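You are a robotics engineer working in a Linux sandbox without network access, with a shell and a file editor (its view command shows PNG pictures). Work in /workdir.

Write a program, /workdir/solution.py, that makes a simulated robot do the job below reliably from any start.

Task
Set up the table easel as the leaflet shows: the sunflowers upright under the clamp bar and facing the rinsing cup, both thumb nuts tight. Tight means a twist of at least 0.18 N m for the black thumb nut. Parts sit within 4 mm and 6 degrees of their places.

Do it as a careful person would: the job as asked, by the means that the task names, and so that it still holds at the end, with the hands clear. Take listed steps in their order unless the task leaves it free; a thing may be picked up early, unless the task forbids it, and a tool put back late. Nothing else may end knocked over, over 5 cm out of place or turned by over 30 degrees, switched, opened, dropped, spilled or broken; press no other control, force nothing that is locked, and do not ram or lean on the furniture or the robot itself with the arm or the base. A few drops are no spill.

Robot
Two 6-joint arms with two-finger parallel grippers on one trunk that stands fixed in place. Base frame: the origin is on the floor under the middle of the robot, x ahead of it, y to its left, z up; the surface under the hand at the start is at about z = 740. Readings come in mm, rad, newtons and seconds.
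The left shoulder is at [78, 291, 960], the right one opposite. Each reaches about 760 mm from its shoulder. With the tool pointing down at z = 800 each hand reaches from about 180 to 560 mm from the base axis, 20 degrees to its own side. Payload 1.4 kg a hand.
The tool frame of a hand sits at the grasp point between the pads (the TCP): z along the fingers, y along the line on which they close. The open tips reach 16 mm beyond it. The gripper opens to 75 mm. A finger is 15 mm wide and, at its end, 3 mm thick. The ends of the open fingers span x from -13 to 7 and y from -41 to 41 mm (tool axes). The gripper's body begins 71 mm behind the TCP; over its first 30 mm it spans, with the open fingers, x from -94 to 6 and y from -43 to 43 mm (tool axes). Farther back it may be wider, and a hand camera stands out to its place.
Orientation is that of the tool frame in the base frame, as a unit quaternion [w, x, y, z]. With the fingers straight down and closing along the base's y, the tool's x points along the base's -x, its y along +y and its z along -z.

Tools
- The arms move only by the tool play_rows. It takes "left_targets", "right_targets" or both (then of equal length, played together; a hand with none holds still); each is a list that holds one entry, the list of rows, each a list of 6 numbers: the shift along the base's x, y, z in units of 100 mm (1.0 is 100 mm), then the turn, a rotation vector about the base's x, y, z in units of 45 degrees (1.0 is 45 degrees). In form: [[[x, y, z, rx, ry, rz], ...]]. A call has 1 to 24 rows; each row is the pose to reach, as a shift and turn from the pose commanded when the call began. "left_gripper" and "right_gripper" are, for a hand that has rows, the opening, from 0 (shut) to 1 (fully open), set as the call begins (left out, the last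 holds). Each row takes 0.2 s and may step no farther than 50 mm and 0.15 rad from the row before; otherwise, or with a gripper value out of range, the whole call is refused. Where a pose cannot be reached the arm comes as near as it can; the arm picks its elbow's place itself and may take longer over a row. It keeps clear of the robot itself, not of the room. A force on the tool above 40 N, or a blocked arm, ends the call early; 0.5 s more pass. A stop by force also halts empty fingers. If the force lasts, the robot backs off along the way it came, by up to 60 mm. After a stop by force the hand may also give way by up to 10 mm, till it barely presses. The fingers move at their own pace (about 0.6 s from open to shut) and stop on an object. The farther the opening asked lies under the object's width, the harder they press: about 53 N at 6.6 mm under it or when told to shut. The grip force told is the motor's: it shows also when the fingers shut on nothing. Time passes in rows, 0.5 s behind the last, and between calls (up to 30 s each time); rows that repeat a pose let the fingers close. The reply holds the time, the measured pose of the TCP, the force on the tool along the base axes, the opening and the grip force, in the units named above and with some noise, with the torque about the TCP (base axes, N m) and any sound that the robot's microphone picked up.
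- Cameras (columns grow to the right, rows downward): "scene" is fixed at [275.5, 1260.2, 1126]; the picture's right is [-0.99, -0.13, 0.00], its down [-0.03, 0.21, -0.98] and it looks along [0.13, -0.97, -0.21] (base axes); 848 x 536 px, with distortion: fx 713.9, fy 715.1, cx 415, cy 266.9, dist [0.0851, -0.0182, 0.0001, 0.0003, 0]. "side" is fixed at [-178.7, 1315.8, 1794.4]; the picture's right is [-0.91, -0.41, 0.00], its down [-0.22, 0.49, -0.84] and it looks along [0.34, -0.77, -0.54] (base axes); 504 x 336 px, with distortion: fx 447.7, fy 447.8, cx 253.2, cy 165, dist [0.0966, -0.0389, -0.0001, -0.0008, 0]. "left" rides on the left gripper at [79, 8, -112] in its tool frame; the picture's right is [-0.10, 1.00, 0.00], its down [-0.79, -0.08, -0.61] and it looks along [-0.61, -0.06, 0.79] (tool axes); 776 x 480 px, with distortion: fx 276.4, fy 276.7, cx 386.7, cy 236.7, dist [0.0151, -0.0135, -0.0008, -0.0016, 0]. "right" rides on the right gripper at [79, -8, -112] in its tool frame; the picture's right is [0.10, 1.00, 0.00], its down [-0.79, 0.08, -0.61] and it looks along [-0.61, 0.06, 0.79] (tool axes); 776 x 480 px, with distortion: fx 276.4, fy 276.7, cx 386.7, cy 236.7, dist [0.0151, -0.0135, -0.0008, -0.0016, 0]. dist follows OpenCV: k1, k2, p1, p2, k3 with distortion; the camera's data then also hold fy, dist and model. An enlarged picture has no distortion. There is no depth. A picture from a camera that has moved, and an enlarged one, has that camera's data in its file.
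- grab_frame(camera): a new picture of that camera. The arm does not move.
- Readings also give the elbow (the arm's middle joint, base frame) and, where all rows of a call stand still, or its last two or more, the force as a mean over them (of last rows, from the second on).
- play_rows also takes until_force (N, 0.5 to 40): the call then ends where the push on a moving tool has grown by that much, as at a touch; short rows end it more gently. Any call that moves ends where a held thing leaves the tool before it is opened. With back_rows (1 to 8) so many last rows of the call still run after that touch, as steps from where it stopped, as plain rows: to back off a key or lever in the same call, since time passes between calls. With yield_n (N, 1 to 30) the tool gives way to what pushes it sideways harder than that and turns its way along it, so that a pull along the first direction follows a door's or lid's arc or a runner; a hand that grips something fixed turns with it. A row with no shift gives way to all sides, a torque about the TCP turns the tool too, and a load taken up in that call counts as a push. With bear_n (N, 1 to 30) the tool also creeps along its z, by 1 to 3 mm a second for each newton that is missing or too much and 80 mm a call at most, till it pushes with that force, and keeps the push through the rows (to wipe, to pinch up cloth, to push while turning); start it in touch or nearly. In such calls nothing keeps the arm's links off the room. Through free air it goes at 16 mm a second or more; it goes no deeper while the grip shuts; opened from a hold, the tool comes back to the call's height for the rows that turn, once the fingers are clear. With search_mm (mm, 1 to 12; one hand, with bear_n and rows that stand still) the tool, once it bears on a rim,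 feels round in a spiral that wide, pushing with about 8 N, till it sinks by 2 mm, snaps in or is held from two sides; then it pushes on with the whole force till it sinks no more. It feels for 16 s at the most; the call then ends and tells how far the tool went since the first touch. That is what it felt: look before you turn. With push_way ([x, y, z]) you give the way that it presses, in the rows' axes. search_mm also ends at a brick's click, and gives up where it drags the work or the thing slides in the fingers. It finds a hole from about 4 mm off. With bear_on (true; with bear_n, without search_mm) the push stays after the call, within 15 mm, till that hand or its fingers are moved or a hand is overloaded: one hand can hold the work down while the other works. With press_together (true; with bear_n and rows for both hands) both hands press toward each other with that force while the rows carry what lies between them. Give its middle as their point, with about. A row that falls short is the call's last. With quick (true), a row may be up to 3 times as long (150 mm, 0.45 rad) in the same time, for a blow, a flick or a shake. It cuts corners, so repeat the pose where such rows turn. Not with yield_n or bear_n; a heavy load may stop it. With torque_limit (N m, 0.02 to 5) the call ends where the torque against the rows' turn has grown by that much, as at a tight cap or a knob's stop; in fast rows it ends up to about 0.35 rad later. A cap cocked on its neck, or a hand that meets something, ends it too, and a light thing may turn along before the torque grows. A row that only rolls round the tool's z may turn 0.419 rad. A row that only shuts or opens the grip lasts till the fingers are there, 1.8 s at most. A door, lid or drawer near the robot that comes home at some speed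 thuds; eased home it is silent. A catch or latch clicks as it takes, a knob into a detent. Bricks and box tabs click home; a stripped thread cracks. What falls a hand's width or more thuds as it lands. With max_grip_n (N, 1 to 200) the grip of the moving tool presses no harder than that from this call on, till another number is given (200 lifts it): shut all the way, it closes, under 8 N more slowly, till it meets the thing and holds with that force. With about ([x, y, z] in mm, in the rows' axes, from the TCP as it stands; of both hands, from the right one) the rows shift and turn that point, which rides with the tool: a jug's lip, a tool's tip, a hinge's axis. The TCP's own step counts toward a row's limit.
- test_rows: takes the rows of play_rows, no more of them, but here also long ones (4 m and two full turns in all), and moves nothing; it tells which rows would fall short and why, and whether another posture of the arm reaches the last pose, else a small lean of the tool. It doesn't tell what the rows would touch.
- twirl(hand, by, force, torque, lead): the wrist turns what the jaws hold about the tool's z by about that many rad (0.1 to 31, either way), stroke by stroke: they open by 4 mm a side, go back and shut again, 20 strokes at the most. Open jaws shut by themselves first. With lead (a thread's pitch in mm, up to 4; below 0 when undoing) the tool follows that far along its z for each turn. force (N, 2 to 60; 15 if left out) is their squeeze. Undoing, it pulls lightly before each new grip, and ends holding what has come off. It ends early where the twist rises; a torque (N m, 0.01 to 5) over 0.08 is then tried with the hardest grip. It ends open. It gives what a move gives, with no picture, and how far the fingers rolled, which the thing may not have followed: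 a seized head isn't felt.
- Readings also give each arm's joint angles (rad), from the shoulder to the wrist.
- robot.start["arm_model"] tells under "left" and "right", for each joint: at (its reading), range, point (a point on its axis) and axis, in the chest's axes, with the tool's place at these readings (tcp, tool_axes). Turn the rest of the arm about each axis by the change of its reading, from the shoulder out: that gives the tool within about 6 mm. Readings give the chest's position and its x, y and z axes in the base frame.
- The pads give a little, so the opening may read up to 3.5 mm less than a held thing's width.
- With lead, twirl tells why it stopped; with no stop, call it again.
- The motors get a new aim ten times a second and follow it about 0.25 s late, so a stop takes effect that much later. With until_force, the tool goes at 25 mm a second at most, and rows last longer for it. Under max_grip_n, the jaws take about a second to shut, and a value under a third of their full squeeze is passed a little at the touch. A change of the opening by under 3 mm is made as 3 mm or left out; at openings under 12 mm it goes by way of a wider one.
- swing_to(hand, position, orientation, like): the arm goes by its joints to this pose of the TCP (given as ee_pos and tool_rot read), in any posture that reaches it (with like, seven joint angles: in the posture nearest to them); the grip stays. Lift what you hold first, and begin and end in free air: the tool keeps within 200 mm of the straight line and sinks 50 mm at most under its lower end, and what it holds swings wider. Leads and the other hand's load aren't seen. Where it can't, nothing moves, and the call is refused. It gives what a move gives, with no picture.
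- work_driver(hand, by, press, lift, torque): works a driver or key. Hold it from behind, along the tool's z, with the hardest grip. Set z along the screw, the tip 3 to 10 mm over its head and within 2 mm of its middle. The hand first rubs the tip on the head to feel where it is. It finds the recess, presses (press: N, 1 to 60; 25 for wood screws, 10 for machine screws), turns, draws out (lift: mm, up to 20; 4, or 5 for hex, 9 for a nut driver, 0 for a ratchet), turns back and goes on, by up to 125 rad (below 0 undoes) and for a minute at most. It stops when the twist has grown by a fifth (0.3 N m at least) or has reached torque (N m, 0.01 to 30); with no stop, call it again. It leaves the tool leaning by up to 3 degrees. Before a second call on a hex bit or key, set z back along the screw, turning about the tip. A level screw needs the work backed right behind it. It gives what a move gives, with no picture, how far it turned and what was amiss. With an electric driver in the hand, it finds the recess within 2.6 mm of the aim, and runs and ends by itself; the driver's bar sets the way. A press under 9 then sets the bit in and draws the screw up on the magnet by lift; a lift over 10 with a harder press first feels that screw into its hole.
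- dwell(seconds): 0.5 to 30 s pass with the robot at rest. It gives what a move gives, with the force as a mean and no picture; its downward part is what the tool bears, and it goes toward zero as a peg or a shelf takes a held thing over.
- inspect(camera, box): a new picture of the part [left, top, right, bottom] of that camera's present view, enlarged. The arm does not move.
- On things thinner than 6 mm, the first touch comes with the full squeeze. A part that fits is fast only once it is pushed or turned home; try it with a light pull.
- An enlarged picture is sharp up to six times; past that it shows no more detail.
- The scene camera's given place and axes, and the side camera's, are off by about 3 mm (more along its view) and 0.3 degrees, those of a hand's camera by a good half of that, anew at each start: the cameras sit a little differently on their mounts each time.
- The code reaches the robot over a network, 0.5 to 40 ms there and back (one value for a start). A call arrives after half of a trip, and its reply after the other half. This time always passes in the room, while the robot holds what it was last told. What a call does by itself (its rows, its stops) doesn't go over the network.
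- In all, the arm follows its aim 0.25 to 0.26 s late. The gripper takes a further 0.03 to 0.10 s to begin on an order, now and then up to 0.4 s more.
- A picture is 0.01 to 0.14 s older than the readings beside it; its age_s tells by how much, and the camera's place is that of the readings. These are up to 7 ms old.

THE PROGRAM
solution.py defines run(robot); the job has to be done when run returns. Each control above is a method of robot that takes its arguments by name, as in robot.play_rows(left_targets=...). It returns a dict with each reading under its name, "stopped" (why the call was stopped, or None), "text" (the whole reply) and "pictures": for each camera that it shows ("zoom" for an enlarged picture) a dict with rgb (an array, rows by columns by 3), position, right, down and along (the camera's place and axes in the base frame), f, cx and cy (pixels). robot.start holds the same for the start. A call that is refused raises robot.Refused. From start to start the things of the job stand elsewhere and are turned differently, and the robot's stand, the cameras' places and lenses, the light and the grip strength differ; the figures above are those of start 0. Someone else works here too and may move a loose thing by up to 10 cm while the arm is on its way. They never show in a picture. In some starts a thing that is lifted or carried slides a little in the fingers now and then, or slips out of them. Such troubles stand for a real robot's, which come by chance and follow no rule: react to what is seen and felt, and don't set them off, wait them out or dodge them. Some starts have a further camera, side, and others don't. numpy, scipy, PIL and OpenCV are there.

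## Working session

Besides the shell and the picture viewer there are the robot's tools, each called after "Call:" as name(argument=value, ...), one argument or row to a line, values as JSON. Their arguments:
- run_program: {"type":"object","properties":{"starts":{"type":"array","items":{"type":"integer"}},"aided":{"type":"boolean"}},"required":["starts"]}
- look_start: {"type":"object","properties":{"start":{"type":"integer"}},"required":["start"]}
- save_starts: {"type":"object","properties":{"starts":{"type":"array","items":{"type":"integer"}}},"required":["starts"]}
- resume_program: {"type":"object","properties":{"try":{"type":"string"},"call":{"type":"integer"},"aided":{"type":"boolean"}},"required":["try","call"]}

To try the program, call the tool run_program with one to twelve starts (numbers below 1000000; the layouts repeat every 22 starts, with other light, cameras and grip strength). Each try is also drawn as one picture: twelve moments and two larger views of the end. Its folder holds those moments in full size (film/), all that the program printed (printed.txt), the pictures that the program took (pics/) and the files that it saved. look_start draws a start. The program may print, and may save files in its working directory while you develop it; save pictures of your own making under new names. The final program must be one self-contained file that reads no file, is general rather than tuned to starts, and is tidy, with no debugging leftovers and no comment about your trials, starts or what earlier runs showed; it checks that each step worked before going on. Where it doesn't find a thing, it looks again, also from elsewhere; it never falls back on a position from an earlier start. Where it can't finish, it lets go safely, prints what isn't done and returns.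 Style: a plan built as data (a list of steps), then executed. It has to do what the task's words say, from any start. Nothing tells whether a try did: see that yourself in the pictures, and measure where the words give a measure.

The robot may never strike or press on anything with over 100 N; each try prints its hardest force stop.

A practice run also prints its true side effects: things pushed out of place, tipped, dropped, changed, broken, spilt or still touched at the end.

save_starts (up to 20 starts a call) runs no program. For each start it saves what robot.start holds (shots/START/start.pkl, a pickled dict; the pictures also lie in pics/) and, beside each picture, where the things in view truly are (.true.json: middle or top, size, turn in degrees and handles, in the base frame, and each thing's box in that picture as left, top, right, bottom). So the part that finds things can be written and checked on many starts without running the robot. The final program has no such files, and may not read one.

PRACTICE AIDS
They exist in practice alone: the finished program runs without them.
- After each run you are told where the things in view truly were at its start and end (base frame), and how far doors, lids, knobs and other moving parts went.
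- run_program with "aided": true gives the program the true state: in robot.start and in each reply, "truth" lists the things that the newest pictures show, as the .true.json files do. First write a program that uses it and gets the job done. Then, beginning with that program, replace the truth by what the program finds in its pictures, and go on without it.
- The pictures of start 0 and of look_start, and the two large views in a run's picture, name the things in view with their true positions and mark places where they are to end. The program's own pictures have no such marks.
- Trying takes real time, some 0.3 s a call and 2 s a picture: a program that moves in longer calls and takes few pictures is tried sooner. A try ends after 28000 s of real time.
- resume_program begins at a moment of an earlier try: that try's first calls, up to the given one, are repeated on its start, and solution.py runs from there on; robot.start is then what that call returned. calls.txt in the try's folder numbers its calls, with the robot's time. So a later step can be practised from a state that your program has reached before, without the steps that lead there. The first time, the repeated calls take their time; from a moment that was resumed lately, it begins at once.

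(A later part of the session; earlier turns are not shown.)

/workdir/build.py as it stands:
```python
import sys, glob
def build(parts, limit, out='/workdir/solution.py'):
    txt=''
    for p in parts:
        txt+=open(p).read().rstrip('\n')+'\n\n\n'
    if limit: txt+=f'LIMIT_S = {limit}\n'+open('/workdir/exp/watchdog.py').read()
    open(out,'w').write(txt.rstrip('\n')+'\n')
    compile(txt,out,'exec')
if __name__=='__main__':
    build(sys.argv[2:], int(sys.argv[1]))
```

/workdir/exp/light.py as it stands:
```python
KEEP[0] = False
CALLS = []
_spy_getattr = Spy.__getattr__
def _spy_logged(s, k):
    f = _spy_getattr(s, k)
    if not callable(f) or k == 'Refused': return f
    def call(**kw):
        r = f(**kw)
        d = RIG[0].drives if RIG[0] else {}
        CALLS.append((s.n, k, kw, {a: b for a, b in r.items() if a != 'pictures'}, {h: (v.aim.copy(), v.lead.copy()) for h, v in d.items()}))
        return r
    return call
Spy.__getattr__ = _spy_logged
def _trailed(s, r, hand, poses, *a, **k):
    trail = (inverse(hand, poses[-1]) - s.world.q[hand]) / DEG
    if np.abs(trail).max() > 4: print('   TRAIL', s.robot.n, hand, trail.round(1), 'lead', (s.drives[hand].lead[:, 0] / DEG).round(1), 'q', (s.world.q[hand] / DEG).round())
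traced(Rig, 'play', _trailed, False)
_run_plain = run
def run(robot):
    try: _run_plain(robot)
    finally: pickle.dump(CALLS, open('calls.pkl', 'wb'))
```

Call:
run_program(
  starts=[100,101,102,103,104,105,106,107,108,109,110,111],
  aided=true,
)

```text
start 100: the program ran to its end; ended at 1163 s after 1009 calls; force stops 0; side effects: none; picture: runs/030_start100/film.png
truly, at the start (base frame, mm): easel foot middle [510.0, -119.0, 760.0], turned -120.0 degrees; easel upright middle [494.0, 68.0, 747.0], turned -89.0 degrees; easel upright middle [483.0, 143.0, 747.0], turned -89.0 degrees; easel ledge middle [397.0, -421.0, 753.0], turned -80.0 degrees; sunflower canvas middle [637.0, -415.0, 811.0], turned -78.0 degrees; dark clamp bar middle [530.0, -393.0, 749.0], turned -89.0 degrees; easel head bar middle [519.0, 209.0, 747.0], turned 4.0 degrees; rinsing cup middle [675.0, 223.0, 765.0], turned -152.0 degrees; black thumb nut middle [467.0, 276.0, 747.0], turned -144.0 degrees; black thumb nut middle [373.0, 213.0, 747.0], turned -158.0 degrees; black rim ring middle [420.0, 750.0, 748.0], turned -90.0 degrees; canvas block middle [637.0, -415.0, 749.0], turned -78.0 degrees
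truly, at the end (base frame, mm): easel foot middle [369.0, -5.0, 760.0], turned 89.0 degrees; easel upright middle [344.0, -65.0, 873.0], turned -90.0 degrees; easel upright middle [345.0, 55.0, 873.0], turned -90.0 degrees; easel ledge middle [355.0, -5.0, 819.0], turned 89.0 degrees; sunflower canvas middle [365.0, -6.0, 883.0], turned 89.0 degrees; dark clamp bar middle [357.0, -5.0, 949.0], turned 89.0 degrees; easel head bar middle [344.0, -4.0, 987.0], turned -90.0 degrees; rinsing cup middle [418.0, -6.0, 771.0], turned 77.0 degrees; black thumb nut middle [345.0, 55.0, 1001.0], turned 161.0 degrees; black thumb nut middle [344.0, -65.0, 1001.0], turned -179.0 degrees; black rim ring middle [420.0, 750.0, 748.0], turned -90.0 degrees
done | 6 setbacks ['put the first upright into the foot: the cup has been moved', 'put the second upright into the foot: the post slipped out of the fingers']

start 101: the program ran to its end; ended at 1814 s after 2081 calls; force stops 0; side effects: none; picture: runs/030_start101/film.png
truly, at the start (base frame, mm): easel foot middle [440.0, -172.0, 760.0], turned -106.0 degrees; easel upright middle [416.0, 15.0, 747.0], turned -84.0 degrees; easel upright middle [448.0, 120.0, 747.0], turned -96.0 degrees; easel ledge middle [295.0, -470.0, 753.0], turned 83.0 degrees; sunflower canvas middle [505.0, -478.0, 811.0], turned -93.0 degrees; dark clamp bar middle [397.0, -436.0, 749.0], turned -76.0 degrees; easel head bar middle [491.0, 199.0, 747.0], turned -170.0 degrees; rinsing cup middle [609.0, 11.0, 765.0], turned 79.0 degrees; black thumb nut middle [362.0, 246.0, 747.0], turned -34.0 degrees; black thumb nut middle [257.0, 285.0, 747.0], turned -3.0 degrees; black rim ring middle [320.0, 700.0, 748.0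], turned -90.0 degrees; leaflet middle [705.0, -290.0, 873.0], turned -90.0 degrees
truly, at the end (base frame, mm): easel foot middle [449.0, -219.0, 760.0], turned -32.0 degrees; easel upright middle [513.0, -231.0, 874.0], turned -32.0 degrees; easel upright middle [412.0, -166.0, 873.0], turned -33.0 degrees; easel ledge middle [456.0, -207.0, 819.0], turned -33.0 degrees; sunflower canvas middle [452.0, -218.0, 883.0], turned -33.0 degrees; dark clamp bar middle [456.0, -209.0, 949.0], turned -33.0 degrees; easel head bar middle [461.0, -199.0, 987.0], turned 146.0 degrees; rinsing cup middle [609.0, 11.0, 765.0], turned 79.0 degrees; black thumb nut middle [412.0, -167.0, 1001.0], turned -163.0 degrees; black thumb nut middle [257.0, 285.0, 747.0], turned -3.0 degrees; black rim ring middle [320.0, 700.0, 748.0], turned -90.0 degrees; canvas block middle [504.0, -478.0, 749.0], turned -93.0 degrees
GAVE UP: tighten the first thumb nut | 11 setbacks ['slide the ledge down the uprights: the ledge slipped out of the fingers', 'slide the clamp bar onto the canvas: the clamp slipped out of the fingers']

start 102: the program ran to its end; ended at 1318 s after 1240 calls; force stops 0; side effects: none; picture: runs/030_start102/film.png
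truly, at the start (base frame, mm): easel foot middle [405.0, -114.0, 760.0], turned 86.0 degrees; easel upright middle [412.0, 41.0, 747.0], turned -90.0 degrees; easel upright middle [436.0, 147.0, 747.0], turned -90.0 degrees; easel ledge middle [278.0, -404.0, 753.0], turned 81.0 degrees; sunflower canvas middle [608.0, -396.0, 811.0], turned -110.0 degrees; dark clamp bar middle [427.0, -415.0, 749.0], turned -110.0 degrees; easel head bar middle [454.0, 356.0, 747.0], turned 44.0 degrees; rinsing cup middle [314.0, 348.0, 765.0], turned -30.0 degrees; black thumb nut middle [547.0, 233.0, 747.0], turned 130.0 degrees; black thumb nut middle [566.0, -45.0, 747.0], turned -58.0 degrees; leaflet middle [719.0, -56.0, 873.0], turned -89.0 degrees
truly, at the end (base frame, mm): easel foot middle [377.0, -32.0, 760.0], turned 89.0 degrees; easel upright middle [354.0, 28.0, 874.0], turned -90.0 degrees; easel upright middle [353.0, -91.0, 874.0], turned -91.0 degrees; easel ledge middle [364.0, -32.0, 819.0], turned 89.0 degrees; sunflower canvas middle [376.0, -33.0, 882.0], turned 89.0 degrees; dark clamp bar middle [367.0, -32.0, 948.0], turned 89.0 degrees; easel head bar middle [355.0, -32.0, 987.0], turned -90.0 degrees; rinsing cup middle [427.0, -33.0, 771.0], turned -60.0 degrees; black thumb nut middle [356.0, 28.0, 1001.0], turned 62.0 degrees; black thumb nut middle [355.0, -91.0, 1001.0], turned -66.0 degrees; black rim ring middle [320.0, 750.0, 748.0], turned -90.0 degrees
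done | 6 setbacks ['put the second upright into the foot: the post slipped out of the fingers', 'slide the ledge down the uprights: the ledge slipped out of the fingers']

start 103: the program ran to its end; ended at 587 s after 509 calls; force stops 0; side effects: none; picture: runs/030_start103/film.png
truly, at the start (base frame, mm): easel foot middle [463.0, -251.0, 760.0], turned 175.0 degrees; easel upright middle [420.0, -111.0, 747.0], turned -89.0 degrees; easel upright middle [365.0, -60.0, 747.0], turned -90.0 degrees; easel ledge middle [336.0, -541.0, 753.0], turned 80.0 degrees; sunflower canvas middle [488.0, -584.0, 811.0], turned -54.0 degrees; dark clamp bar middle [254.0, -309.0, 749.0], turned 77.0 degrees; easel head bar middle [496.0, 98.0, 747.0], turned 74.0 degrees; rinsing cup middle [236.0, -152.0, 765.0], turned -89.0 degrees; black thumb nut middle [529.0, -63.0, 747.0], turned 13.0 degrees; black thumb nut middle [240.0, 158.0, 747.0], turned -131.0 degrees; canvas block middle [488.0, -584.0, 749.0], turned -54.0 degrees; leaflet middle [748.0, -248.0, 873.0], turned -94.0 degrees
truly, at the end (base frame, mm): easel foot middle [442.0, -237.0, 760.0], turned 57.0 degrees; easel upright middle [456.0, -173.0, 874.0], turned -123.0 degrees; easel upright middle [389.0, -273.0, 874.0], turned -124.0 degrees; easel ledge middle [431.0, -229.0, 819.0], turned 56.0 degrees; sunflower canvas middle [441.0, -236.0, 882.0], turned 56.0 degrees; dark clamp bar middle [433.0, -231.0, 949.0], turned 56.0 degrees; easel head bar middle [425.0, -224.0, 987.0], turned 56.0 degrees; rinsing cup middle [236.0, -152.0, 765.0], turned -89.0 degrees; black thumb nut middle [529.0, -63.0, 747.0], turned 13.0 degrees; black thumb nut middle [368.0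, 124.0, 747.0], turned -112.0 degrees; black rim ring middle [320.0, 550.0, 748.0], turned -90.0 degrees; canvas block middle [488.0, -583.0, 749.0], turned -54.0 degrees; slotted turntable middle [465.0, 675.0, 760.0], turned -90.0 degrees
GAVE UP: tighten the first thumb nut | 12 setbacks ['put the first upright into the foot: the post slipped out of the fingers', 'put the first upright into the foot: the post slipped out of the fingers']

start 104: the program ran to its end; ended at 879 s after 749 calls; force stops 0; side effects: none; picture: runs/030_start104/film.png
truly, at the start (base frame, mm): easel foot middle [472.0, -86.0, 760.0], turned -99.0 degrees; easel upright middle [341.0, 77.0, 747.0], turned -88.0 degrees; easel upright middle [454.0, 139.0, 747.0], turned -86.0 degrees; easel ledge middle [277.0, -188.0, 753.0], turned -88.0 degrees; sunflower canvas middle [485.0, -357.0, 811.0], turned -101.0 degrees; dark clamp bar middle [322.0, -450.0, 749.0], turned -68.0 degrees; easel head bar middle [294.0, 279.0, 747.0], turned 115.0 degrees; rinsing cup middle [416.0, 326.0, 765.0], turned -120.0 degrees; black thumb nut middle [657.0, 289.0, 747.0], turned 120.0 degrees; black thumb nut middle [572.0, 196.0, 747.0], turned 70.0 degrees; canvas block middle [485.0, -357.0, 749.0], turned -101.0 degrees
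truly, at the end (base frame, mm): 
GAVE UP: tighten the second thumb nut | 12 setbacks ['put the first upright into the foot: the post is not where it was expected', 'slide the ledge down the uprights: the ledge slipped out of the fingers']

start 105: the program ran to its end; ended at 1126 s after 923 calls; force stops 0; side effects: none; picture: runs/030_start105/film.png
truly, at the start (base frame, mm): easel foot middle [492.0, -147.0, 760.0], turned -111.0 degrees; easel upright middle [438.0, 32.0, 747.0], turned -89.0 degrees; easel upright middle [472.0, 128.0, 747.0], turned -68.0 degrees; easel ledge middle [370.0, -417.0, 753.0], turned 52.0 degrees; sunflower canvas middle [531.0, -471.0, 811.0], turned -87.0 degrees; dark clamp bar middle [295.0, -214.0, 749.0], turned -101.0 degrees; easel head bar middle [367.0, 351.0, 747.0], turned 176.0 degrees; rinsing cup middle [642.0, 310.0, 765.0], turned -104.0 degrees; black thumb nut middle [488.0, 265.0, 747.0], turned -29.0 degrees; black thumb nut middle [330.0, -79.0, 747.0], turned -78.0 degrees; black rim ring middle [320.0, 700.0, 748.0], turned -90.0 degrees; canvas block middle [531.0, -471.0, 749.0], turned -87.0 degrees
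truly, at the end (base frame, mm): easel foot middle [471.0, -198.0, 760.0], turned -162.0 degrees; easel upright middle [535.0, -203.0, 874.0], turned -162.0 degrees; easel upright middle [422.0, -239.0, 874.0], turned -162.0 degrees; easel ledge middle [475.0, -211.0, 819.0], turned -162.0 degrees; sunflower canvas middle [472.0, -200.0, 883.0], turned -162.0 degrees; dark clamp bar middle [475.0, -209.0, 949.0], turned -162.0 degrees; easel head bar middle [478.0, -221.0, 987.0], turned -162.0 degrees; rinsing cup middle [455.0, -150.0, 771.0], turned 162.0 degrees; black thumb nut middle [421.0, -238.0, 1001.0], turned 2.0 degrees; black thumb nut middle [535.0, -202.0, 1001.0], turned -111.0 degrees; canvas block middle [531.0, -471.0, 749.0], turned -87.0 degrees
done | 3 setbacks ['put the head bar on the studs: the head slipped out of the fingers', 'put the head bar on the studs: the head slipped out of the fingers']

start 106: the program ran to its end; ended at 1019 s after 1068 calls; force stops 0; side effects: te nut1 on the floor; picture: runs/030_start106/film.png
truly, at the start (base frame, mm): easel foot middle [551.0, -60.0, 760.0], turned -71.0 degrees; easel upright middle [404.0, 120.0, 747.0], turned -88.0 degrees; easel upright middle [479.0, 189.0, 747.0], turned -95.0 degrees; easel ledge middle [327.0, -175.0, 753.0], turned -73.0 degrees; sunflower canvas middle [575.0, -368.0, 811.0], turned -107.0 degrees; dark clamp bar middle [390.0, -473.0, 749.0], turned 138.0 degrees; easel head bar middle [616.0, 291.0, 747.0], turned 31.0 degrees; rinsing cup middle [465.0, 266.0, 765.0], turned -174.0 degrees; black thumb nut middle [295.0, 350.0, 747.0], turned 28.0 degrees; black thumb nut middle [386.0, 298.0, 747.0], turned -177.0 degrees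; black rim ring middle [370.0, 800.0, 748.0], turned -90.0 degrees
truly, at the end (base frame, mm): easel foot middle [348.0, 96.0, 760.0], turned -74.0 degrees; easel upright middle [354.0, 160.0, 874.0], turned -74.0 degrees; easel upright middle [387.0, 44.0, 874.0], turned -74.0 degrees; easel ledge middle [360.0, 99.0, 819.0], turned -74.0 degrees; sunflower canvas middle [349.0, 96.0, 883.0], turned -75.0 degrees; dark clamp bar middle [358.0, 99.0, 949.0], turned -75.0 degrees; easel head bar middle [368.0, 102.0, 987.0], turned -75.0 degrees; rinsing cup middle [465.0, 266.0, 765.0], turned -174.0 degrees; black thumb nut middle [353.0, 160.0, 1001.0], turned -138.0 degrees; black rim ring middle [370.0, 800.0, 748.0], turned -90.0 degrees
GAVE UP: tighten the second thumb nut | 13 setbacks ['put the second upright into the foot: the post slipped out of the fingers', 'slide the ledge down the uprights: the ledge slipped out of the fingers']

start 107: the program ran to its end; ended at 1236 s after 1038 calls; force stops 0; side effects: none; picture: runs/030_start107/film.png
truly, at the start (base frame, mm): easel foot middle [429.0, -243.0, 760.0], turned 11.0 degrees; easel upright middle [447.0, -22.0, 747.0], turned -95.0 degrees; easel upright middle [485.0, 61.0, 747.0], turned -87.0 degrees; easel ledge middle [364.0, -522.0, 753.0], turned -85.0 degrees; sunflower canvas middle [649.0, -394.0, 811.0], turned -83.0 degrees; dark clamp bar middle [476.0, -449.0, 749.0], turned 87.0 degrees; easel head bar middle [610.0, -144.0, 747.0], turned -88.0 degrees; rinsing cup middle [646.0, 230.0, 765.0], turned -27.0 degrees; black thumb nut middle [347.0, 244.0, 747.0], turned 118.0 degrees; black thumb nut middle [373.0, 125.0, 747.0], turned 0.0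 degrees; black rim ring middle [420.0, 650.0, 748.0], turned -90.0 degrees; canvas block middle [649.0, -394.0, 749.0], turned -83.0 degrees
truly, at the end (base frame, mm): easel foot middle [393.0, -77.0, 760.0], turned 87.0 degrees; easel upright middle [366.0, -135.0, 874.0], turned -93.0 degrees; easel upright middle [373.0, -16.0, 874.0], turned -93.0 degrees; easel ledge middle [380.0, -76.0, 819.0], turned 87.0 degrees; sunflower canvas middle [392.0, -79.0, 882.0], turned 87.0 degrees; dark clamp bar middle [382.0, -76.0, 948.0], turned 87.0 degrees; easel head bar middle [370.0, -76.0, 987.0], turned -93.0 degrees; rinsing cup middle [443.0, -80.0, 771.0], turned -159.0 degrees; black thumb nut middle [368.0, -135.0, 1001.0], turned 106.0 degrees; black thumb nut middle [374.0, -16.0, 1001.0], turned 38.0 degrees; black rim ring middle [420.0, 650.0, 748.0], turned -90.0 degrees
done | 5 setbacks ['put the first upright into the foot: the post slipped out of the fingers', 'put the first upright into the foot: the post slipped out of the fingers']

start 108: the program ran to its end; ended at 2116 s after 2383 calls; force stops 0; side effects: none; picture: runs/030_start108/film.png
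truly, at the start (base frame, mm): easel foot middle [401.0, -168.0, 760.0], turned -50.0 degrees; easel upright middle [382.0, 39.0, 747.0], turned -89.0 degrees; easel upright middle [429.0, 109.0, 747.0], turned -92.0 degrees; easel ledge middle [292.0, -480.0, 753.0], turned -87.0 degrees; sunflower canvas middle [462.0, -445.0, 811.0], turned -91.0 degrees; dark clamp bar middle [383.0, -426.0, 749.0], turned -89.0 degrees; easel head bar middle [322.0, 187.0, 747.0], turned -170.0 degrees; rinsing cup middle [389.0, 291.0, 765.0], turned 48.0 degrees; black thumb nut middle [568.0, 194.0, 747.0], turned -29.0 degrees; black thumb nut middle [692.0, 154.0, 747.0], turned 110.0 degrees; leaflet middle [659.0, -275.0, 873.0], turned -87.0 degrees; canvas block middle [462.0, -445.0, 749.0], turned -91.0 degrees
truly, at the end (base frame, mm): easel foot middle [402.0, -168.0, 760.0], turned -50.0 degrees; easel upright middle [382.0, -107.0, 874.0], turned -50.0 degrees; easel upright middle [459.0, -199.0, 874.0], turned -50.0 degrees; easel ledge middle [412.0, -160.0, 819.0], turned -50.0 degrees; sunflower canvas middle [404.0, -167.0, 883.0], turned -50.0 degrees; dark clamp bar middle [411.0, -161.0, 949.0], turned -50.0 degrees; easel head bar middle [419.0, -154.0, 987.0], turned 130.0 degrees; rinsing cup middle [389.0, 291.0, 765.0], turned 48.0 degrees; black thumb nut middle [381.0, -107.0, 1001.0], turned -46.0 degrees; black thumb nut middle [459.0, -200.0, 1001.0], turned -48.0 degrees; canvas block middle [458.0, -445.0, 749.0], turned -91.0 degrees
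GAVE UP: tighten the second thumb nut | 10 setbacks ['slide the ledge down the uprights: the ledge slipped out of the fingers', 'tighten the first thumb nut: the nut slipped out of the fingers']

start 109: the program ran to its end; ended at 468 s after 308 calls; force stops 0; side effects: none; picture: runs/030_start109/film.png
truly, at the start (base frame, mm): easel foot middle [483.0, -152.0, 760.0], turned 118.0 degrees; easel upright middle [517.0, 23.0, 747.0], turned -88.0 degrees; easel upright middle [449.0, 85.0, 747.0], turned -90.0 degrees; easel ledge middle [304.0, -456.0, 753.0], turned -87.0 degrees; sunflower canvas middle [571.0, -423.0, 811.0], turned -130.0 degrees; dark clamp bar middle [424.0, -426.0, 749.0], turned -82.0 degrees; easel head bar middle [517.0, 186.0, 747.0], turned -177.0 degrees; rinsing cup middle [655.0, 281.0, 765.0], turned 35.0 degrees; black thumb nut middle [342.0, 299.0, 747.0], turned -44.0 degrees; black thumb nut middle [587.0, 136.0, 747.0], turned 63.0 degrees; black rim ring middle [370.0, 700.0, 748.0], turned -90.0 degrees; canvas block middle [571.0, -423.0, 749.0], turned -130.0 degrees
truly, at the end (base frame, mm): easel foot middle [458.0, -104.0, 760.0], turned 146.0 degrees; easel upright middle [494.0, -158.0, 874.0], turned -34.0 degrees; easel upright middle [394.0, -91.0, 874.0], turned -33.0 degrees; easel ledge middle [349.0, -285.0, 761.0], turned 100.0 degrees; sunflower canvas middle [571.0, -423.0, 811.0], turned -130.0 degrees; dark clamp bar middle [424.0, -426.0, 749.0], turned -82.0 degrees; easel head bar middle [517.0, 186.0, 747.0], turned -177.0 degrees; rinsing cup middle [655.0, 281.0, 765.0], turned 35.0 degrees; black thumb nut middle [342.0, 299.0, 747.0], turned -44.0 degrees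; black thumb nut middle [587.0, 136.0, 747.0], turned 63.0 degrees
GAVE UP: slide the ledge down the uprights | 9 setbacks ['put the second upright into the foot: the post slipped out of the fingers', 'slide the ledge down the uprights: the ledge slipped out of the fingers']

start 110: the program ran to its end; ended at 970 s after 915 calls; force stops 0; side effects: none; picture: runs/030_start110/film.png
truly, at the start (base frame, mm): easel foot middle [542.0, -96.0, 760.0], turned -98.0 degrees; easel upright middle [417.0, 58.0, 747.0], turned -92.0 degrees; easel upright middle [513.0, 146.0, 747.0], turned -99.0 degrees; easel ledge middle [311.0, -426.0, 753.0], turned 90.0 degrees; sunflower canvas middle [433.0, -385.0, 811.0], turned -106.0 degrees; dark clamp bar middle [351.0, -131.0, 749.0], turned -60.0 degrees; easel head bar middle [441.0, 364.0, 747.0], turned 48.0 degrees; rinsing cup middle [423.0, 242.0, 765.0], turned -160.0 degrees; black thumb nut middle [305.0, 150.0, 747.0], turned -152.0 degrees; black thumb nut middle [296.0, 233.0, 747.0], turned 144.0 degrees; canvas block middle [433.0, -385.0, 749.0], turned -106.0 degrees
truly, at the end (base frame, mm): easel foot middle [474.0, -25.0, 760.0], turned -78.0 degrees; easel upright middle [509.0, -79.0, 874.0], turned -78.0 degrees; easel upright middle [486.0, 38.0, 873.0], turned -78.0 degrees; easel ledge middle [487.0, -22.0, 819.0], turned -78.0 degrees; sunflower canvas middle [477.0, -24.0, 883.0], turned -79.0 degrees; dark clamp bar middle [486.0, -23.0, 949.0], turned -80.0 degrees; easel head bar middle [496.0, -20.0, 987.0], turned -80.0 degrees; rinsing cup middle [374.0, 215.0, 765.0], turned -160.0 degrees; black thumb nut middle [487.0, 39.0, 1001.0], turned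 -102.0 degrees; black thumb nut middle [167.0, 23.0, 60.0], turned -45.0 degrees; canvas block middle [432.0, -384.0, 749.0], turned -106.0 degrees
GAVE UP: tighten the second thumb nut | 9 setbacks ['slide the clamp bar onto the canvas: the clamp slipped out of the fingers', 'tighten the second thumb nut: the nut slipped out of the fingers']

start 111: the program ran to its end; ended at 604 s after 533 calls; force stops 0; side effects: none; picture: runs/030_start111/film.png
truly, at the start (base frame, mm): easel foot middle [450.0, -96.0, 760.0], turned 176.0 degrees; easel upright middle [411.0, 91.0, 747.0], turned -73.0 degrees; easel upright middle [411.0, 197.0, 747.0], turned -87.0 degrees; easel ledge middle [688.0, -363.0, 753.0], turned -62.0 degrees; sunflower canvas middle [538.0, -328.0, 811.0], turned -93.0 degrees; dark clamp bar middle [421.0, -351.0, 749.0], turned -119.0 degrees; easel head bar middle [527.0, 380.0, 747.0], turned -60.0 degrees; rinsing cup middle [598.0, 200.0, 765.0], turned 103.0 degrees; black thumb nut middle [317.0, 276.0, 747.0], turned 73.0 degrees; black thumb nut middle [639.0, -1.0, 747.0], turned -106.0 degrees; canvas block middle [538.0, -328.0, 749.0], turned -93.0 degrees
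truly, at the end (base frame, mm): easel foot middle [347.0, -95.0, 760.0], turned -90.0 degrees; easel upright middle [370.0, -155.0, 874.0], turned -90.0 degrees; easel upright middle [371.0, -35.0, 874.0], turned -90.0 degrees; easel ledge middle [360.0, -95.0, 819.0], turned -90.0 degrees; sunflower canvas middle [348.0, -94.0, 882.0], turned -90.0 degrees; dark clamp bar middle [381.0, -430.0, 749.0], turned -119.0 degrees; easel head bar middle [527.0, 380.0, 747.0], turned -60.0 degrees; rinsing cup middle [598.0, 200.0, 765.0], turned 103.0 degrees; black thumb nut middle [317.0, 276.0, 747.0], turned 73.0 degrees; black thumb nut middle [639.0, -1.0, 747.0], turned -106.0 degrees; black rim ring middle [370.0, 800.0, 748.0], turned -90.0 degrees; canvas block middle [533.0, -328.0, 749.0], turned -91.0 degrees
GAVE UP: slide the clamp bar onto the canvas | 12 setbacks ['put the first upright into the foot: the post slipped out of the fingers', 'put the second upright into the foot: the post slipped out of the fingers']
```

```bash
cd /workdir; ls; wc -l src/*.py; cat d.sh l.sh; cat drop.txt; ls runs | tail -30
```

```text
a.txt
an1.py
an2.py
an3.py
an4.py
an5.py
b.sh
b.txt
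ba.pkl
ba.py
build.py
case.py
d.sh
drop.txt
e1.py
ed.py
ev.py
exp
final_026.py
k0.py
l.sh
lay.py
m_left.png
m_right.png
m_scene.png
mk.py
mm.py
mock.py
mon.sh
mon.txt
mont.py
off.py
ortho.py
pics
probe.py
resume.txt
runs
shots
solution.py
src
src_024
src_025
src_026
st1.py
st2.py
start0
t1.py
t10.py
t11.py
t12.py
t13.py
t14.py
t15.py
t2.py
t20.py
t21.py
t22.py
t3.py
t30.py
t31.py
t32.py
t33.py
t34.py
t35.py
t36.py
t37.py
t38.py
t4.py
t40.py
t41.py
t42.py
t5.py
t6.py
t7.py
t8.py
t9.py
t_ekf.py
v.png
   161 src/a_geom.py
   207 src/b_shapes.py
   178 src/c_view.py
   284 src/d_world.py
   129 src/e_space.py
   151 src/f_rig.py
   112 src/g_grasps.py
   350 src/h_plan.py
   125 src/h_site.py
   161 src/i_sight.py
   252 src/i_tfind.py
   429 src/j_hands.py
   103 src/k_nuts.py
   213 src/l_job.py
  2855 total
#!/bin/bash
cd /workdir; python3 build.py ${1:-11000} src/*.py exp/aid.py exp/dev.py exp/log.py exp/y2.py exp/light.py exp/drop.py
#!/bin/bash
cd /workdir; python3 build.py ${1:-9000} src/*.py exp/aid.py exp/dev.py exp/log.py exp/y2.py exp/light.py
post1? post2? ledge? clamp? head? nut1? nut2? cup
026_start37
026_start38
026_start39
026_start40
026_start41
026_start42
026_start43
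026_start44
026_start45
026_start46
026_start47
027_start38
028_start37
028_start38
028_start43
028_start44
028_start45
029_start37
030_start100
030_start101
030_start102
030_start103
030_start104
030_start105
030_start106
030_start107
030_start108
030_start109
030_start110
030_start111
```

```bash
cd /workdir; for n in 101 103 104 108 109 111; do echo "=== $n"; wc -l runs/030_start$n/log.txt; ls runs/030_start$n | head -40 | tr '\n' ' '; echo; done
```

```text
=== 101
3115 runs/030_start101/log.txt
calls.pkl calls.txt film film.png log.txt over_canvas.pkl over_clamp.pkl over_head.pkl over_ledge.pkl over_nut1.pkl over_post1.pkl over_post2.pkl pics printed.txt solution.py step00.pkl step01.pkl step02.pkl step03.pkl step04.pkl step05.pkl step06.pkl step07.pkl step08.pkl step09.pkl 
=== 103
652 runs/030_start103/log.txt
calls.pkl calls.txt film film.png log.txt over_canvas.pkl over_clamp.pkl over_head.pkl over_ledge.pkl over_post1.pkl over_post2.pkl pics printed.txt solution.py step00.pkl step01.pkl step02.pkl step03.pkl step04.pkl step05.pkl step06.pkl step07.pkl step08.pkl step09.pkl 
=== 104
945 runs/030_start104/log.txt
calls.pkl calls.txt film film.png log.txt over_canvas.pkl over_clamp.pkl over_head.pkl over_ledge.pkl over_nut1.pkl over_post1.pkl over_post2.pkl pics printed.txt solution.py step00.pkl step01.pkl step02.pkl step03.pkl step04.pkl step05.pkl step06.pkl step07.pkl step08.pkl step09.pkl step10.pkl 
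=== 108
3384 runs/030_start108/log.txt
calls.pkl calls.txt film film.png log.txt over_canvas.pkl over_clamp.pkl over_head.pkl over_ledge.pkl over_nut1.pkl over_nut2.pkl over_post1.pkl over_post2.pkl pics printed.txt solution.py step00.pkl step01.pkl step02.pkl step03.pkl step04.pkl step05.pkl step06.pkl step07.pkl step08.pkl step09.pkl step10.pkl 
=== 109
396 runs/030_start109/log.txt
calls.pkl calls.txt film film.png log.txt over_post1.pkl over_post2.pkl pics printed.txt solution.py step00.pkl step01.pkl step02.pkl step03.pkl step04.pkl step05.pkl 
=== 111
730 runs/030_start111/log.txt
calls.pkl calls.txt film film.png log.txt over_canvas.pkl over_ledge.pkl over_post1.pkl over_post2.pkl pics printed.txt solution.py step00.pkl step01.pkl step02.pkl step03.pkl step04.pkl step05.pkl step06.pkl step07.pkl 
```

```bash
cd /workdir; python3 build.py 0 src/*.py; wc solution.py; cp solution.py final_030.py; rm -rf src_030; cp -r src src_030; cat src/j_hands.py
```

```text
  2881  18205 147664 solution.py
# ---------------------------------------------------------------- handling the parts

GRIP, HAUL_PRESS = dict(cup=18.0, canvas=30.0, nut=30.0), 5.0
PARKED = {hand: inverse(hand, pose((205, 500 * s, 975), tool_axes(0.95 * s, 0.25))) for hand, s in SIDE.items()}


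class Hands:
    """Takes, carries, fits and lets go of parts, and raises a Setback wherever that does not work out."""

    def __init__(self, rig, eyes, planner):
        self.rig, self.eyes, self.planner, self.world = rig, eyes, planner, rig.world
        self.foot, self.grips = self.world.parts["foot"], {}

    def space(self, hand, opening=0.0):
        world = self.world
        load = [part for part in world.present() if world.carrier(part) == hand]
        return Space(world, hand, max(opening, world.opening[hand]),
                     load=[(part.shape, inv(world.tool(hand)) @ world.place(part)) for part in load])

    def check(self, hand, stopped):
        """Raise if the held part is gone or the move was cut short."""
        part = self.world.held(hand)
        if part and self.world.opening[hand] < self.grips[hand].width - 6:
            self.rig.grip(hand, self.grips[hand].width + SNUG)
            self.lose(part)
            raise Setback(f"the {part.kind} slipped out of the fingers")
        if stopped:
            raise Setback(f"the {hand} arm stopped: {stopped}")

    def lose(self, part):
        """A part is not where it was thought to be: it has fallen along its way down, or lies somewhere else."""
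        world, T = self.world, self.world.place(part)
        part.last, part.fitted = T[:3, 3], False
        if part is self.foot:
            world.put(part, None, flat_pose(*T[:2, 3], yaw_of(T)), doubt((5, 5, 0.05), (0.02, 0.02, 3)))
        elif isinstance(part.parent, str) and self.engaged(part, 25.0):
            world.attach(part, self.foot)
        elif part.parent is not None:
            part.parent, part.local, part.dropped = None, None, True
        part.sure = False

    def confirm(self, parts, cameras, points=None):
        missing = self.eyes.watch(parts, cameras, points)
        for part in missing:
            if part.parent is None:
                self.lose(part)
        if missing:
            raise Setback(f"the {missing[0].kind} is not where it was expected")

    def heed(self):
        """Raise if one of the other loose parts has not shown in its place in the last pictures."""
        for part in self.world.present():
            if part.sure and part.misses > 1 and part.parent is None and part.kind in GRASPS:
                self.lose(part)
                raise Setback(f"the {part.kind} has been moved")

    # Through free air

    def travel(self, hand, q, opening=None, then=()):
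        """Go to a posture; the other arm first gets out of its way, and of the postures that follow."""
        space = self.space(hand, opening or 0.0)
        way = space.route(self.world.q[hand], q) if space.gap_to_other(np.array([q, *then])).min() > 25 else None
        if way is None:
            self.park(OTHER[hand])
            way = self.space(hand, opening or 0.0).route(self.world.q[hand], q, 4000)
        self.go(hand, way, opening)

    def go(self, hand, way, opening=None):
        if way is None:
            raise Setback(f"the {hand} arm has no free way")
        for q in way[1:]:
            self.check(hand, self.rig.follow(hand, [q], 0.7 if self.world.held(hand) else 1.0, opening=opening))

    def park(self, hand):
        if not np.allclose(self.world.q[hand], PARKED[hand], atol=0.1):
            self.go(hand, self.space(hand).route(self.world.q[hand], PARKED[hand], 4000))

    def slide(self, hand, *targets, **options):
        self.check(hand, self.rig.slide(hand, *targets, **options))

    # Taking and letting go

    def pads(self, hand):
        return self.world.tool(hand) @ pose(PAD)

    def grasp(self, part, hold):
        """Go to a part, looking at it on the way, and shut the fingers on it."""
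        world, hand, before = self.world, hold.hand, self.world.place(part)

        def aim(distance):
            T = world.place(part)
            if np.linalg.norm(apply(T, part.shape.corners) - apply(before, part.shape.corners), axis=1).max() > 18:
                raise Setback(f"the {part.kind} has moved")
            return backoff(rocked(T, T @ hold.tool, hold.tilt)[0], distance)

        opening = min(hold.width + (GAPE + 40 * abs(hold.tilt) if part.parent is None else SNUG), 75.0)
        self.travel(hand, world.joints(hand, aim(55.0)), opening, then=[world.joints(hand, aim(0.0))])
        self.confirm([part], [hand, "scene"])
        self.heed()
        self.slide(hand, aim(20.0))
        self.confirm([part], [hand], around(apply(aim(0.0), PAD), 90))
        self.slide(hand, aim(10.0), aim(1.5), pace=0.3)
        self.rig.settle(hand, aim(0.0), apply(aim(0.0), PAD), 1.2, 1.2, 3)
        if hold.tilt:
            T = world.place(part)
            gripped = rocked(T, T @ hold.tool, hold.tilt)[1]
            self.rig.bear(hand, [between(aim(0.0), gripped, s) for s in np.linspace(0.1, 1, 10)],
                          T[:3, 3], np.zeros(3), opening=0.0, max_grip_n=6.0)
            part.local = turned(T, T[:3, 0] * hold.tilt, T[:3, 3])
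            world.loosen(part, doubt(3.0, 4.0))
        self.shut(part, hold)

    def squeeze(self, hand, width, force):
        """Shut the fingers; tells whether they came to rest on something of this width."""
        for _ in range(4):
            self.rig.grip(hand, 0.0, max_grip_n=force)
            excess = self.world.opening[hand] - width
            if excess < 0.7 and self.rig.reply[hand + "_grasp_force"] > 0.6 * min(force, 40.0):
                break
        return -5.0 < excess < 2.5

    def shut(self, part, hold, force=None):
        world, hand = self.world, hold.hand
        if not self.squeeze(hand, hold.width, force or GRIP.get(part.kind, 200.0)):
            self.rig.grip(hand, min(hold.width + GAPE, 75.0))
            self.withdraw(hand)
            raise Setback(f"the fingers did not get hold of the {part.kind}")
        self.grips[hand], part.fitted, part.dropped = hold, False, False
        part.rest = part.local if part.parent is None else part.rest
        world.attach(part, hand)
        world.loosen(part, doubt((0.7, 2.0, 0.7), (1.5, 1.0, 1.5)), self.pads(hand))
        world.assume(part, hand, inv(hold.tool), self.pads(hand), doubt((30, 0.3, 30), (0.4, 30, 0.3)))

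    def review(self, hand, cameras, size, points=None, others=()):
        """Look how the held part sits; it may have slid between the pads by about `size` mm or degrees."""
        part = self.world.held(hand)
        self.world.loosen(part, doubt((size, 0.05, size), (0.1, size, 0.1)), self.pads(hand))
        self.confirm([part, *others], cameras, points)

    def pick(self, part, hold):
        self.grasp(part, hold)
        up = self.world.place(part)[:3, 2] if hold.tilt else EZ
        T = shifted(self.world.tool(hold.hand), 18 * up)
        self.slide(hold.hand, T, shifted(T, (LIFT + headroom(hold.tilt) - 18) * EZ), pace=0.3)
        self.review(hold.hand, [hold.hand, "scene"], 2.0)

    def open(self, hand, width):
        """Ease the push and open the fingers a little wider than the thing between them."""
        T = self.world.tool(hand)
        self.rig.bear(hand, [T], T[:3, 3], np.zeros(3))
        self.rig.grip(hand, min(width + SNUG, 75.0))

    def release(self, hand, parent):
        """Let go of the held part and draw back."""
        world, part = self.world, self.world.held(hand)
        self.open(hand, self.grips[hand].width)
        world.attach(part, parent)
        world.loosen(part, doubt(1.0, 1.0))
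        self.withdraw(hand)
        return part

    def withdraw(self, hand):
        T = self.world.tool(hand)
        ways = [backoff(T, 55.0), shifted(T, -55 * T[:3, 2]), shifted(T, 55 * EZ),
                backoff(T, 28.0), shifted(T, -28 * T[:3, 2])]
        q = self.world.joints(hand, np.array([[between(T, B, s) for s in (0.15, 0.3, 0.6, 1.0)] for B in ways]))
        gaps = self.space(hand).clearance(q.reshape(-1, 6)).reshape(len(ways), -1)
        scores = (np.minimum(gaps.min(1), 4.0) + 0.1 * np.minimum(gaps[:, -1], 20.0)
                  + 100 * np.minimum(slack(q).min(1), 0.0))
        self.slide(hand, ways[np.argmax(scores - 0.1 * np.arange(len(ways)))], pace=0.35)

    def orient(self, hand, scores):
        """Give the held part the one of its equivalent frames that scores best where it is going."""
        part, hold = self.world.held(hand), self.grips[hand]
        if scores[hold.index].max() == NONE:
            raise Setback(f"the {part.kind} cannot be taken to its place as it is held")
        tool = GRASPS[part.kind].poses[hold.index, scores[hold.index].argmax()]
        self.world.relabel(part, hold.tool @ inv(tool))
        self.grips[hand] = hold._replace(tool=tool)

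    def put_down(self, hand, spot):
        """Set the held part on the table."""
        world, part = self.world, self.world.held(hand)
        scene, grip = self.planner.scene(), self.grips[hand]
        self.orient(hand, self.planner.holds(hand, part, spot, scene, among=only(part, grip)))
        above, down = (world.joints(hand, shifted(spot, height * EZ) @ inv(part.local)) for height in (LIFT, 0.0))
        self.travel(hand, above, then=[down])
        self.review(hand, [hand, "scene"], 3.0)
        self.heed()
        self.slide(hand, shifted(spot, 7 * EZ) @ inv(part.local), pace=0.4)
        self.rig.settle(hand, shifted(spot, 5 * EZ) @ inv(part.local), spot[:3, 3], 1.5, 0.8, 2)
        self.touch_down(hand, spot)
        self.let_stand(hand, spot)

    def touch_down(self, hand, spot):
        part = self.world.held(hand)
        for _ in range(10):
            height = self.world.place(part)[2, 3] - spot[2, 3]
            poses = [shifted(spot, (height - k) * EZ) @ inv(part.local) for k in (1.5, 3.0)]
            self.check(hand, self.rig.bear(hand, poses, spot[:3, 3], -1.0 * EZ * (height < 2)))
            now = self.world.place(part)[2, 3] - spot[2, 3]
            if now < -4 or now < 1.5 and height - now < 1.0:
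                break
        if now > 5:
            self.slide(hand, shifted(self.world.tool(hand), LIFT / 2 * EZ), pace=0.3)
            raise Setback(f"something lies under the {part.kind}")

    def let_stand(self, hand, spot):
        """Let go of a part that stands on the table as `spot` does, and look where it is."""
        world, part = self.world, self.release(hand, None)
        T, middle = world.place(part), pose(apply(world.place(part), part.shape.middle))
        level = turned(spot, rotvec(T[:3, :3] @ spot[:3, :3].T) * EZ, spot[:3, 3])
        level[:2, 3] += (middle[:3, 3] - apply(level, part.shape.middle))[:2]
        world.put(part, None, level, np.zeros(6))
        world.loosen(part, doubt((3, 3, 0.05), (0.02, 0.02, 2)), middle)
        self.confirm([part], [hand, "scene"])

    def convey(self, move):
        """Carry out a Haul or a Carry."""
        if isinstance(move, Haul):
            return self.haul(move)
        self.pick(move.part, move.hold)
        if move.spot is not None:
            self.put_down(move.hold.hand, move.spot)

    def haul(self, haul):
        """Press a fingertip on a part and drag it over the table."""
        world, part, hand, before = self.world, haul.part, haul.hand, self.world.place(haul.part)
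        above = world.joints(hand, shifted(haul.tools[0], LIFT * EZ))
        self.travel(hand, above, 0.0, then=world.joints(hand, haul.tools))
        self.confirm([part], [hand, "scene"])
        tip = min(apply(haul.tools[0], FINGERTIPS), key=lambda corner: corner[2])
        shift = apply(world.place(part) @ inv(before), tip) - tip
        if np.linalg.norm(shift) > 18:
            raise Setback(f"the {part.kind} has moved")
        tools = shifted(haul.tools, shift)
        self.slide(hand, shifted(tools[0], 4 * EZ), pace=0.3)
        self.rig.settle(hand, shifted(tools[0], 3 * EZ), tip + shift, 2.0, 2.0, 2)
        along = unit(tools[-1, :3, 3] - tools[0, :3, 3])
        stopped = (self.rig.bear(hand, tools[[0]], tip, -1.5 * EZ)
                   or self.rig.bear(hand, tools[[0, 0]], tip, -HAUL_PRESS * EZ)
                   or self.rig.bear(hand, tools, tip, HAUL_PRESS * (0.3 * along - EZ)))
        self.rig.bear(hand, [world.tool(hand)], tip, np.zeros(3))
        world.put(part, None, haul.end, doubt(20.0, 10.0))
        self.lose(part)
        self.slide(hand, shifted(world.tool(hand), LIFT * EZ), pace=0.35, opening=GAPE)
        self.check(hand, stopped)

    def move_foot(self, hold, way):
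        world, hand = self.world, hold.hand
        above = world.joints(hand, backoff(way[0] @ hold.tool, 55.0))
        self.travel(hand, above, then=world.joints(hand, way @ hold.tool))
        self.grasp(self.foot, hold)
        lifted = way[1, 2, 3] > TABLE + 1
        heights = [2.0] * (len(way) - 2) + [8.0 if lifted else 2.0]
        targets = [shifted(T, height * EZ) @ inv(self.foot.local) for T, height in zip(way[1:], heights)]
        self.slide(hand, *targets, pace=0.35)
        if lifted:
            self.review(hand, [hand, "scene"], 3.0)
            self.touch_down(hand, way[-1])
        self.let_stand(hand, way[-1])

    # Fitting a part

    def seat(self, part, height=0.0):
        """The pose that a part should have at a height above its place, going by what it rests on."""
        world, seat, site = self.world, SEATS[part.name], self.world.place(self.foot)
        T = site @ shifted(seat.pose, height * EZ)
        if seat.bases == ("foot",):
            return T
        moves = [world.place(world.parts[name]) @ inv(site @ SEATS[name].pose) for name in seat.bases]
        if len(moves) == 1:
            return moves[0] @ T
        a, b = (apply(move @ T, x * EX) for move, x in zip(moves, (-POST_X, POST_X)))
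        return pose((a + b) / 2, rot(EZ * np.cross(T[:3, 0], unit(b - a))[2]) @ T[:3, :3])

    def height(self, part):
        return (inv(self.seat(part)) @ self.world.place(part))[2, 3]

    def misfit(self, part, height=None):
        """How far (mm) and how askew (degrees) a part is from the line to its place, or from one height on it."""
        D = inv(self.seat(part, self.height(part) if height is None else height)) @ self.world.place(part)
        turn = math.acos(min(D[2, 2], 1.0)) if part.kind in ("nut", "cup") else np.linalg.norm(rotvec(D[:3, :3]))
        return np.linalg.norm(D[:3, 3]), turn / DEG

    def engaged(self, part, above=0.0):
        """Whether a part is in line with its place and below the first opening on its way, or so far above it."""
        if part is self.foot:
            return False
        shift, turn = self.misfit(part)
        return shift < 9 and turn < 12 and -8 < self.height(part) < SEATS[part.name].mouths[0][0] + above

    def caught(self, part):
        """Whether a part is so far down its way that it would stay in it when let go of."""
        if not self.engaged(part):
            return False
        mouth = min(mouth for mouth, play in SEATS[part.name].mouths if play)
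        return self.height(part) < mouth - (0.7 if part.kind == "nut" else min(mouth / 3, 8.0))

    def aim(self, part, height, sideways=(0, 0), yaw=0.0):
        return self.seat(part, height) @ pose((*sideways, 0), rot(EZ * yaw)) @ inv(part.local)

    def focus(self, part, height):
        """Points around the spot where a part meets what it goes on."""
        half = np.clip(part.shape.hi[0] + 25, 50, 110)
        return apply(self.seat(part, height), [(x, y, z) for x in (-half, half) for y in (-40, 40) for z in (-55, 60)])

    def bases(self, part):
        return [self.world.parts[name] for name in SEATS[part.name].bases]

    def disturb(self, size):
        """Allow that the easel has been pushed about by so many millimetres."""
        self.world.loosen(self.foot, doubt((size, size, 0.05), (0.05 * size, 0.05 * size, size / 2)))
        self.world.sway(0.15 * min(size, 2.0))

    def examine(self, hand, part, size):
        """Look from all sides how the held part stands to its place; either may have moved by about `size`."""
        self.disturb(size)
        self.review(hand, self.eyes.fixed[:1] + [OTHER[hand], hand] + self.eyes.fixed[1:], size,
                    self.focus(part, self.height(part)), [self.foot])

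    def prospects(self, hand):
        """Scores [grasp, symmetry] for taking the held part to its place as it is held."""
        part = self.world.held(hand)
        site, grip = self.world.place(self.foot), self.grips[hand]
        return self.planner.seat_scores(hand, part, site, self.planner.scene(), only(part, grip))

    def bring(self, hand):
        """Carry the held part over its place, with the other hand's camera set to watch."""
        world, part = self.world, self.world.held(hand)
        self.orient(hand, self.prospects(hand))
        top, turns = SEATS[part.name].mouths[0][0], (0.0, 0.5, 1.0) if part.kind == "nut" else (0.0,)
        down = world.joints(hand, np.array([self.aim(part, top + HOVER), self.aim(part, top / 2)]
                                           + [self.aim(part, 0.0, yaw=-turn * FIRST_STROKE * NOTCH) for turn in turns]))
        if slack(down).min() < 0:
            raise Setback(f"the {part.kind} cannot be taken to its place as it is held")
        higher = world.joints(hand, np.array([self.aim(part, top + h) for h in (32, 24)]))
        self.travel(hand, next((q for q in higher if slack(q) > 0.02), down[0]), then=down)
        self.station(OTHER[hand], part, down)
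        self.examine(hand, part, 3.0)

    def station(self, hand, part, keep_clear):
        points = self.focus(part, SEATS[part.name].mouths[0][0] - 10)
        for q in self.eyes.best_viewpoints(hand, points, part, self.bases(part), keep_clear):
            way = self.space(hand).route(self.world.q[hand], q)
            if way:
                return self.go(hand, way)

    def align(self, hand, part, mouth, play):
        """Stop just above an opening and set the part over it."""
        if self.height(part) > mouth + 7:
            self.slide(hand, self.aim(part, mouth + 7), pace=0.3)
        self.examine(hand, part, 0.7)
        self.rig.settle(hand, self.aim(part, mouth + 3.5), self.seat(part, mouth + 3.5)[:3, 3], play * 1.3, 0.5, 4)
        self.check(hand, None)

    def sink(self, hand, part, end, step):
        """Lower the part to a height, working it round where it catches; tells whether it got there."""
        stalls, lowest = 0, self.height(part)
        for _ in range(20 + int(lowest - end) // 3):
            height = self.height(part)
            if height < end + 0.7 or stalls and end == 0 and lowest < 2.5:
                return True
            if stalls == 7:
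                break
            goal = lowest - (2.5 if stalls else np.clip(lowest - end, 2.5, step))
            if stalls:
                angles, radius = np.arange(8) * math.pi / 4 * (-1) ** stalls, min(1.2 + 0.6 * stalls, 3.2)
                poses = [self.aim(part, goal, (radius * math.cos(a), radius * math.sin(a)),
                                  0.4 * radius * DEG * math.sin(1.5 * a)) for a in angles]
            else:
                poses = [self.aim(part, h) for h in np.linspace(height, goal, 3)[1:-1]]
            poses.append(self.aim(part, goal))
            self.check(hand, self.rig.bear(hand, poses, self.seat(part, height)[:3, 3], -min(stalls, 4) * EZ))
            stalls = stalls + 1 if lowest - self.height(part) < max(0.3 * (lowest - goal), 1.2 * bool(stalls)) else 0
            lowest = min(lowest, self.height(part))
            if stalls in (2, 4, 6):
                self.examine(hand, part, 1.5)
                lowest = self.height(part)
        return False

    def insert(self, hand):
        part = self.world.held(hand)
        for mouth, play in SEATS[part.name].mouths:
            if self.height(part) > mouth - 4:
                if play:
                    self.align(hand, part, mouth, play)
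                if not (self.sink(hand, part, mouth + 3, 10.0) and self.sink(hand, part, max(mouth - 5, 0), 2.5)):
                    raise Setback(f"the {part.kind} does not go in")
        if not self.sink(hand, part, 0, 10.0):
            raise Setback(f"the {part.kind} does not go all the way down")
        home = self.aim(part, self.height(part) - 2)
        self.check(hand, self.rig.bear(hand, [home] * 2, self.seat(part)[:3, 3], -4.0 * EZ))

    def lift_out(self, hand):
        part = self.world.held(hand)
        top = SEATS[part.name].mouths[0][0] + HOVER
        self.slide(hand, *[self.aim(part, h) for h in np.linspace(self.height(part), top, 4)[1:]], pace=0.25)

    def suppose(self, part, height):
        """Take a part to be on its way down at about this height, with the play that it has there."""
        self.world.put(part, self.foot, inv(self.world.place(self.foot)) @ self.seat(part, height), np.zeros(6))
        play = doubt((3.0, 0.6, 2.0), (2.0, 0.5, 0.5)) if part.kind == "canvas" else doubt((0.6, 0.6, 2.0), 0.9)
        self.world.loosen(part, play, self.seat(part, height + min(part.shape.middle[2], 20.0)))

    def inspect(self, part, cameras):
        """Look whether a part that has been let go of sits in its place."""
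        self.suppose(part, 0.0)
        self.disturb(1.5)
        if self.eyes.watch([self.foot, part], cameras, self.focus(part, 0.0)):
            part.sure = False
            raise Setback(f"the {part.kind} does not show in its place")
        shift, turn = self.misfit(part, min(self.height(part), 0.0))
        part.fitted = shift < 3.0 and turn < 4.0
        if not part.fitted:
            raise Setback(f"the {part.kind} sits {shift:.0f} mm and {turn:.0f} degrees off its place")

    def trace(self, part):
        """Look along a part's way down for where it has come to rest."""
        top = SEATS[part.name].mouths[0][0]
        self.disturb(3.0)
        points = np.vstack([self.focus(part, 0.0), self.focus(part, top)])
        self.confirm([self.foot], self.eyes.fixed + list(SIDE), points)
        heights, backing = np.linspace(0, top, int(top / 7) + 2), []
        for height in heights:
            self.suppose(part, height)
            backing.append(sum(self.eyes.backing(part)) * (1.0 if height else 1.05))
        self.suppose(part, heights[np.argmax(backing)])
        part.sure = self.eyes.accept(part)
```

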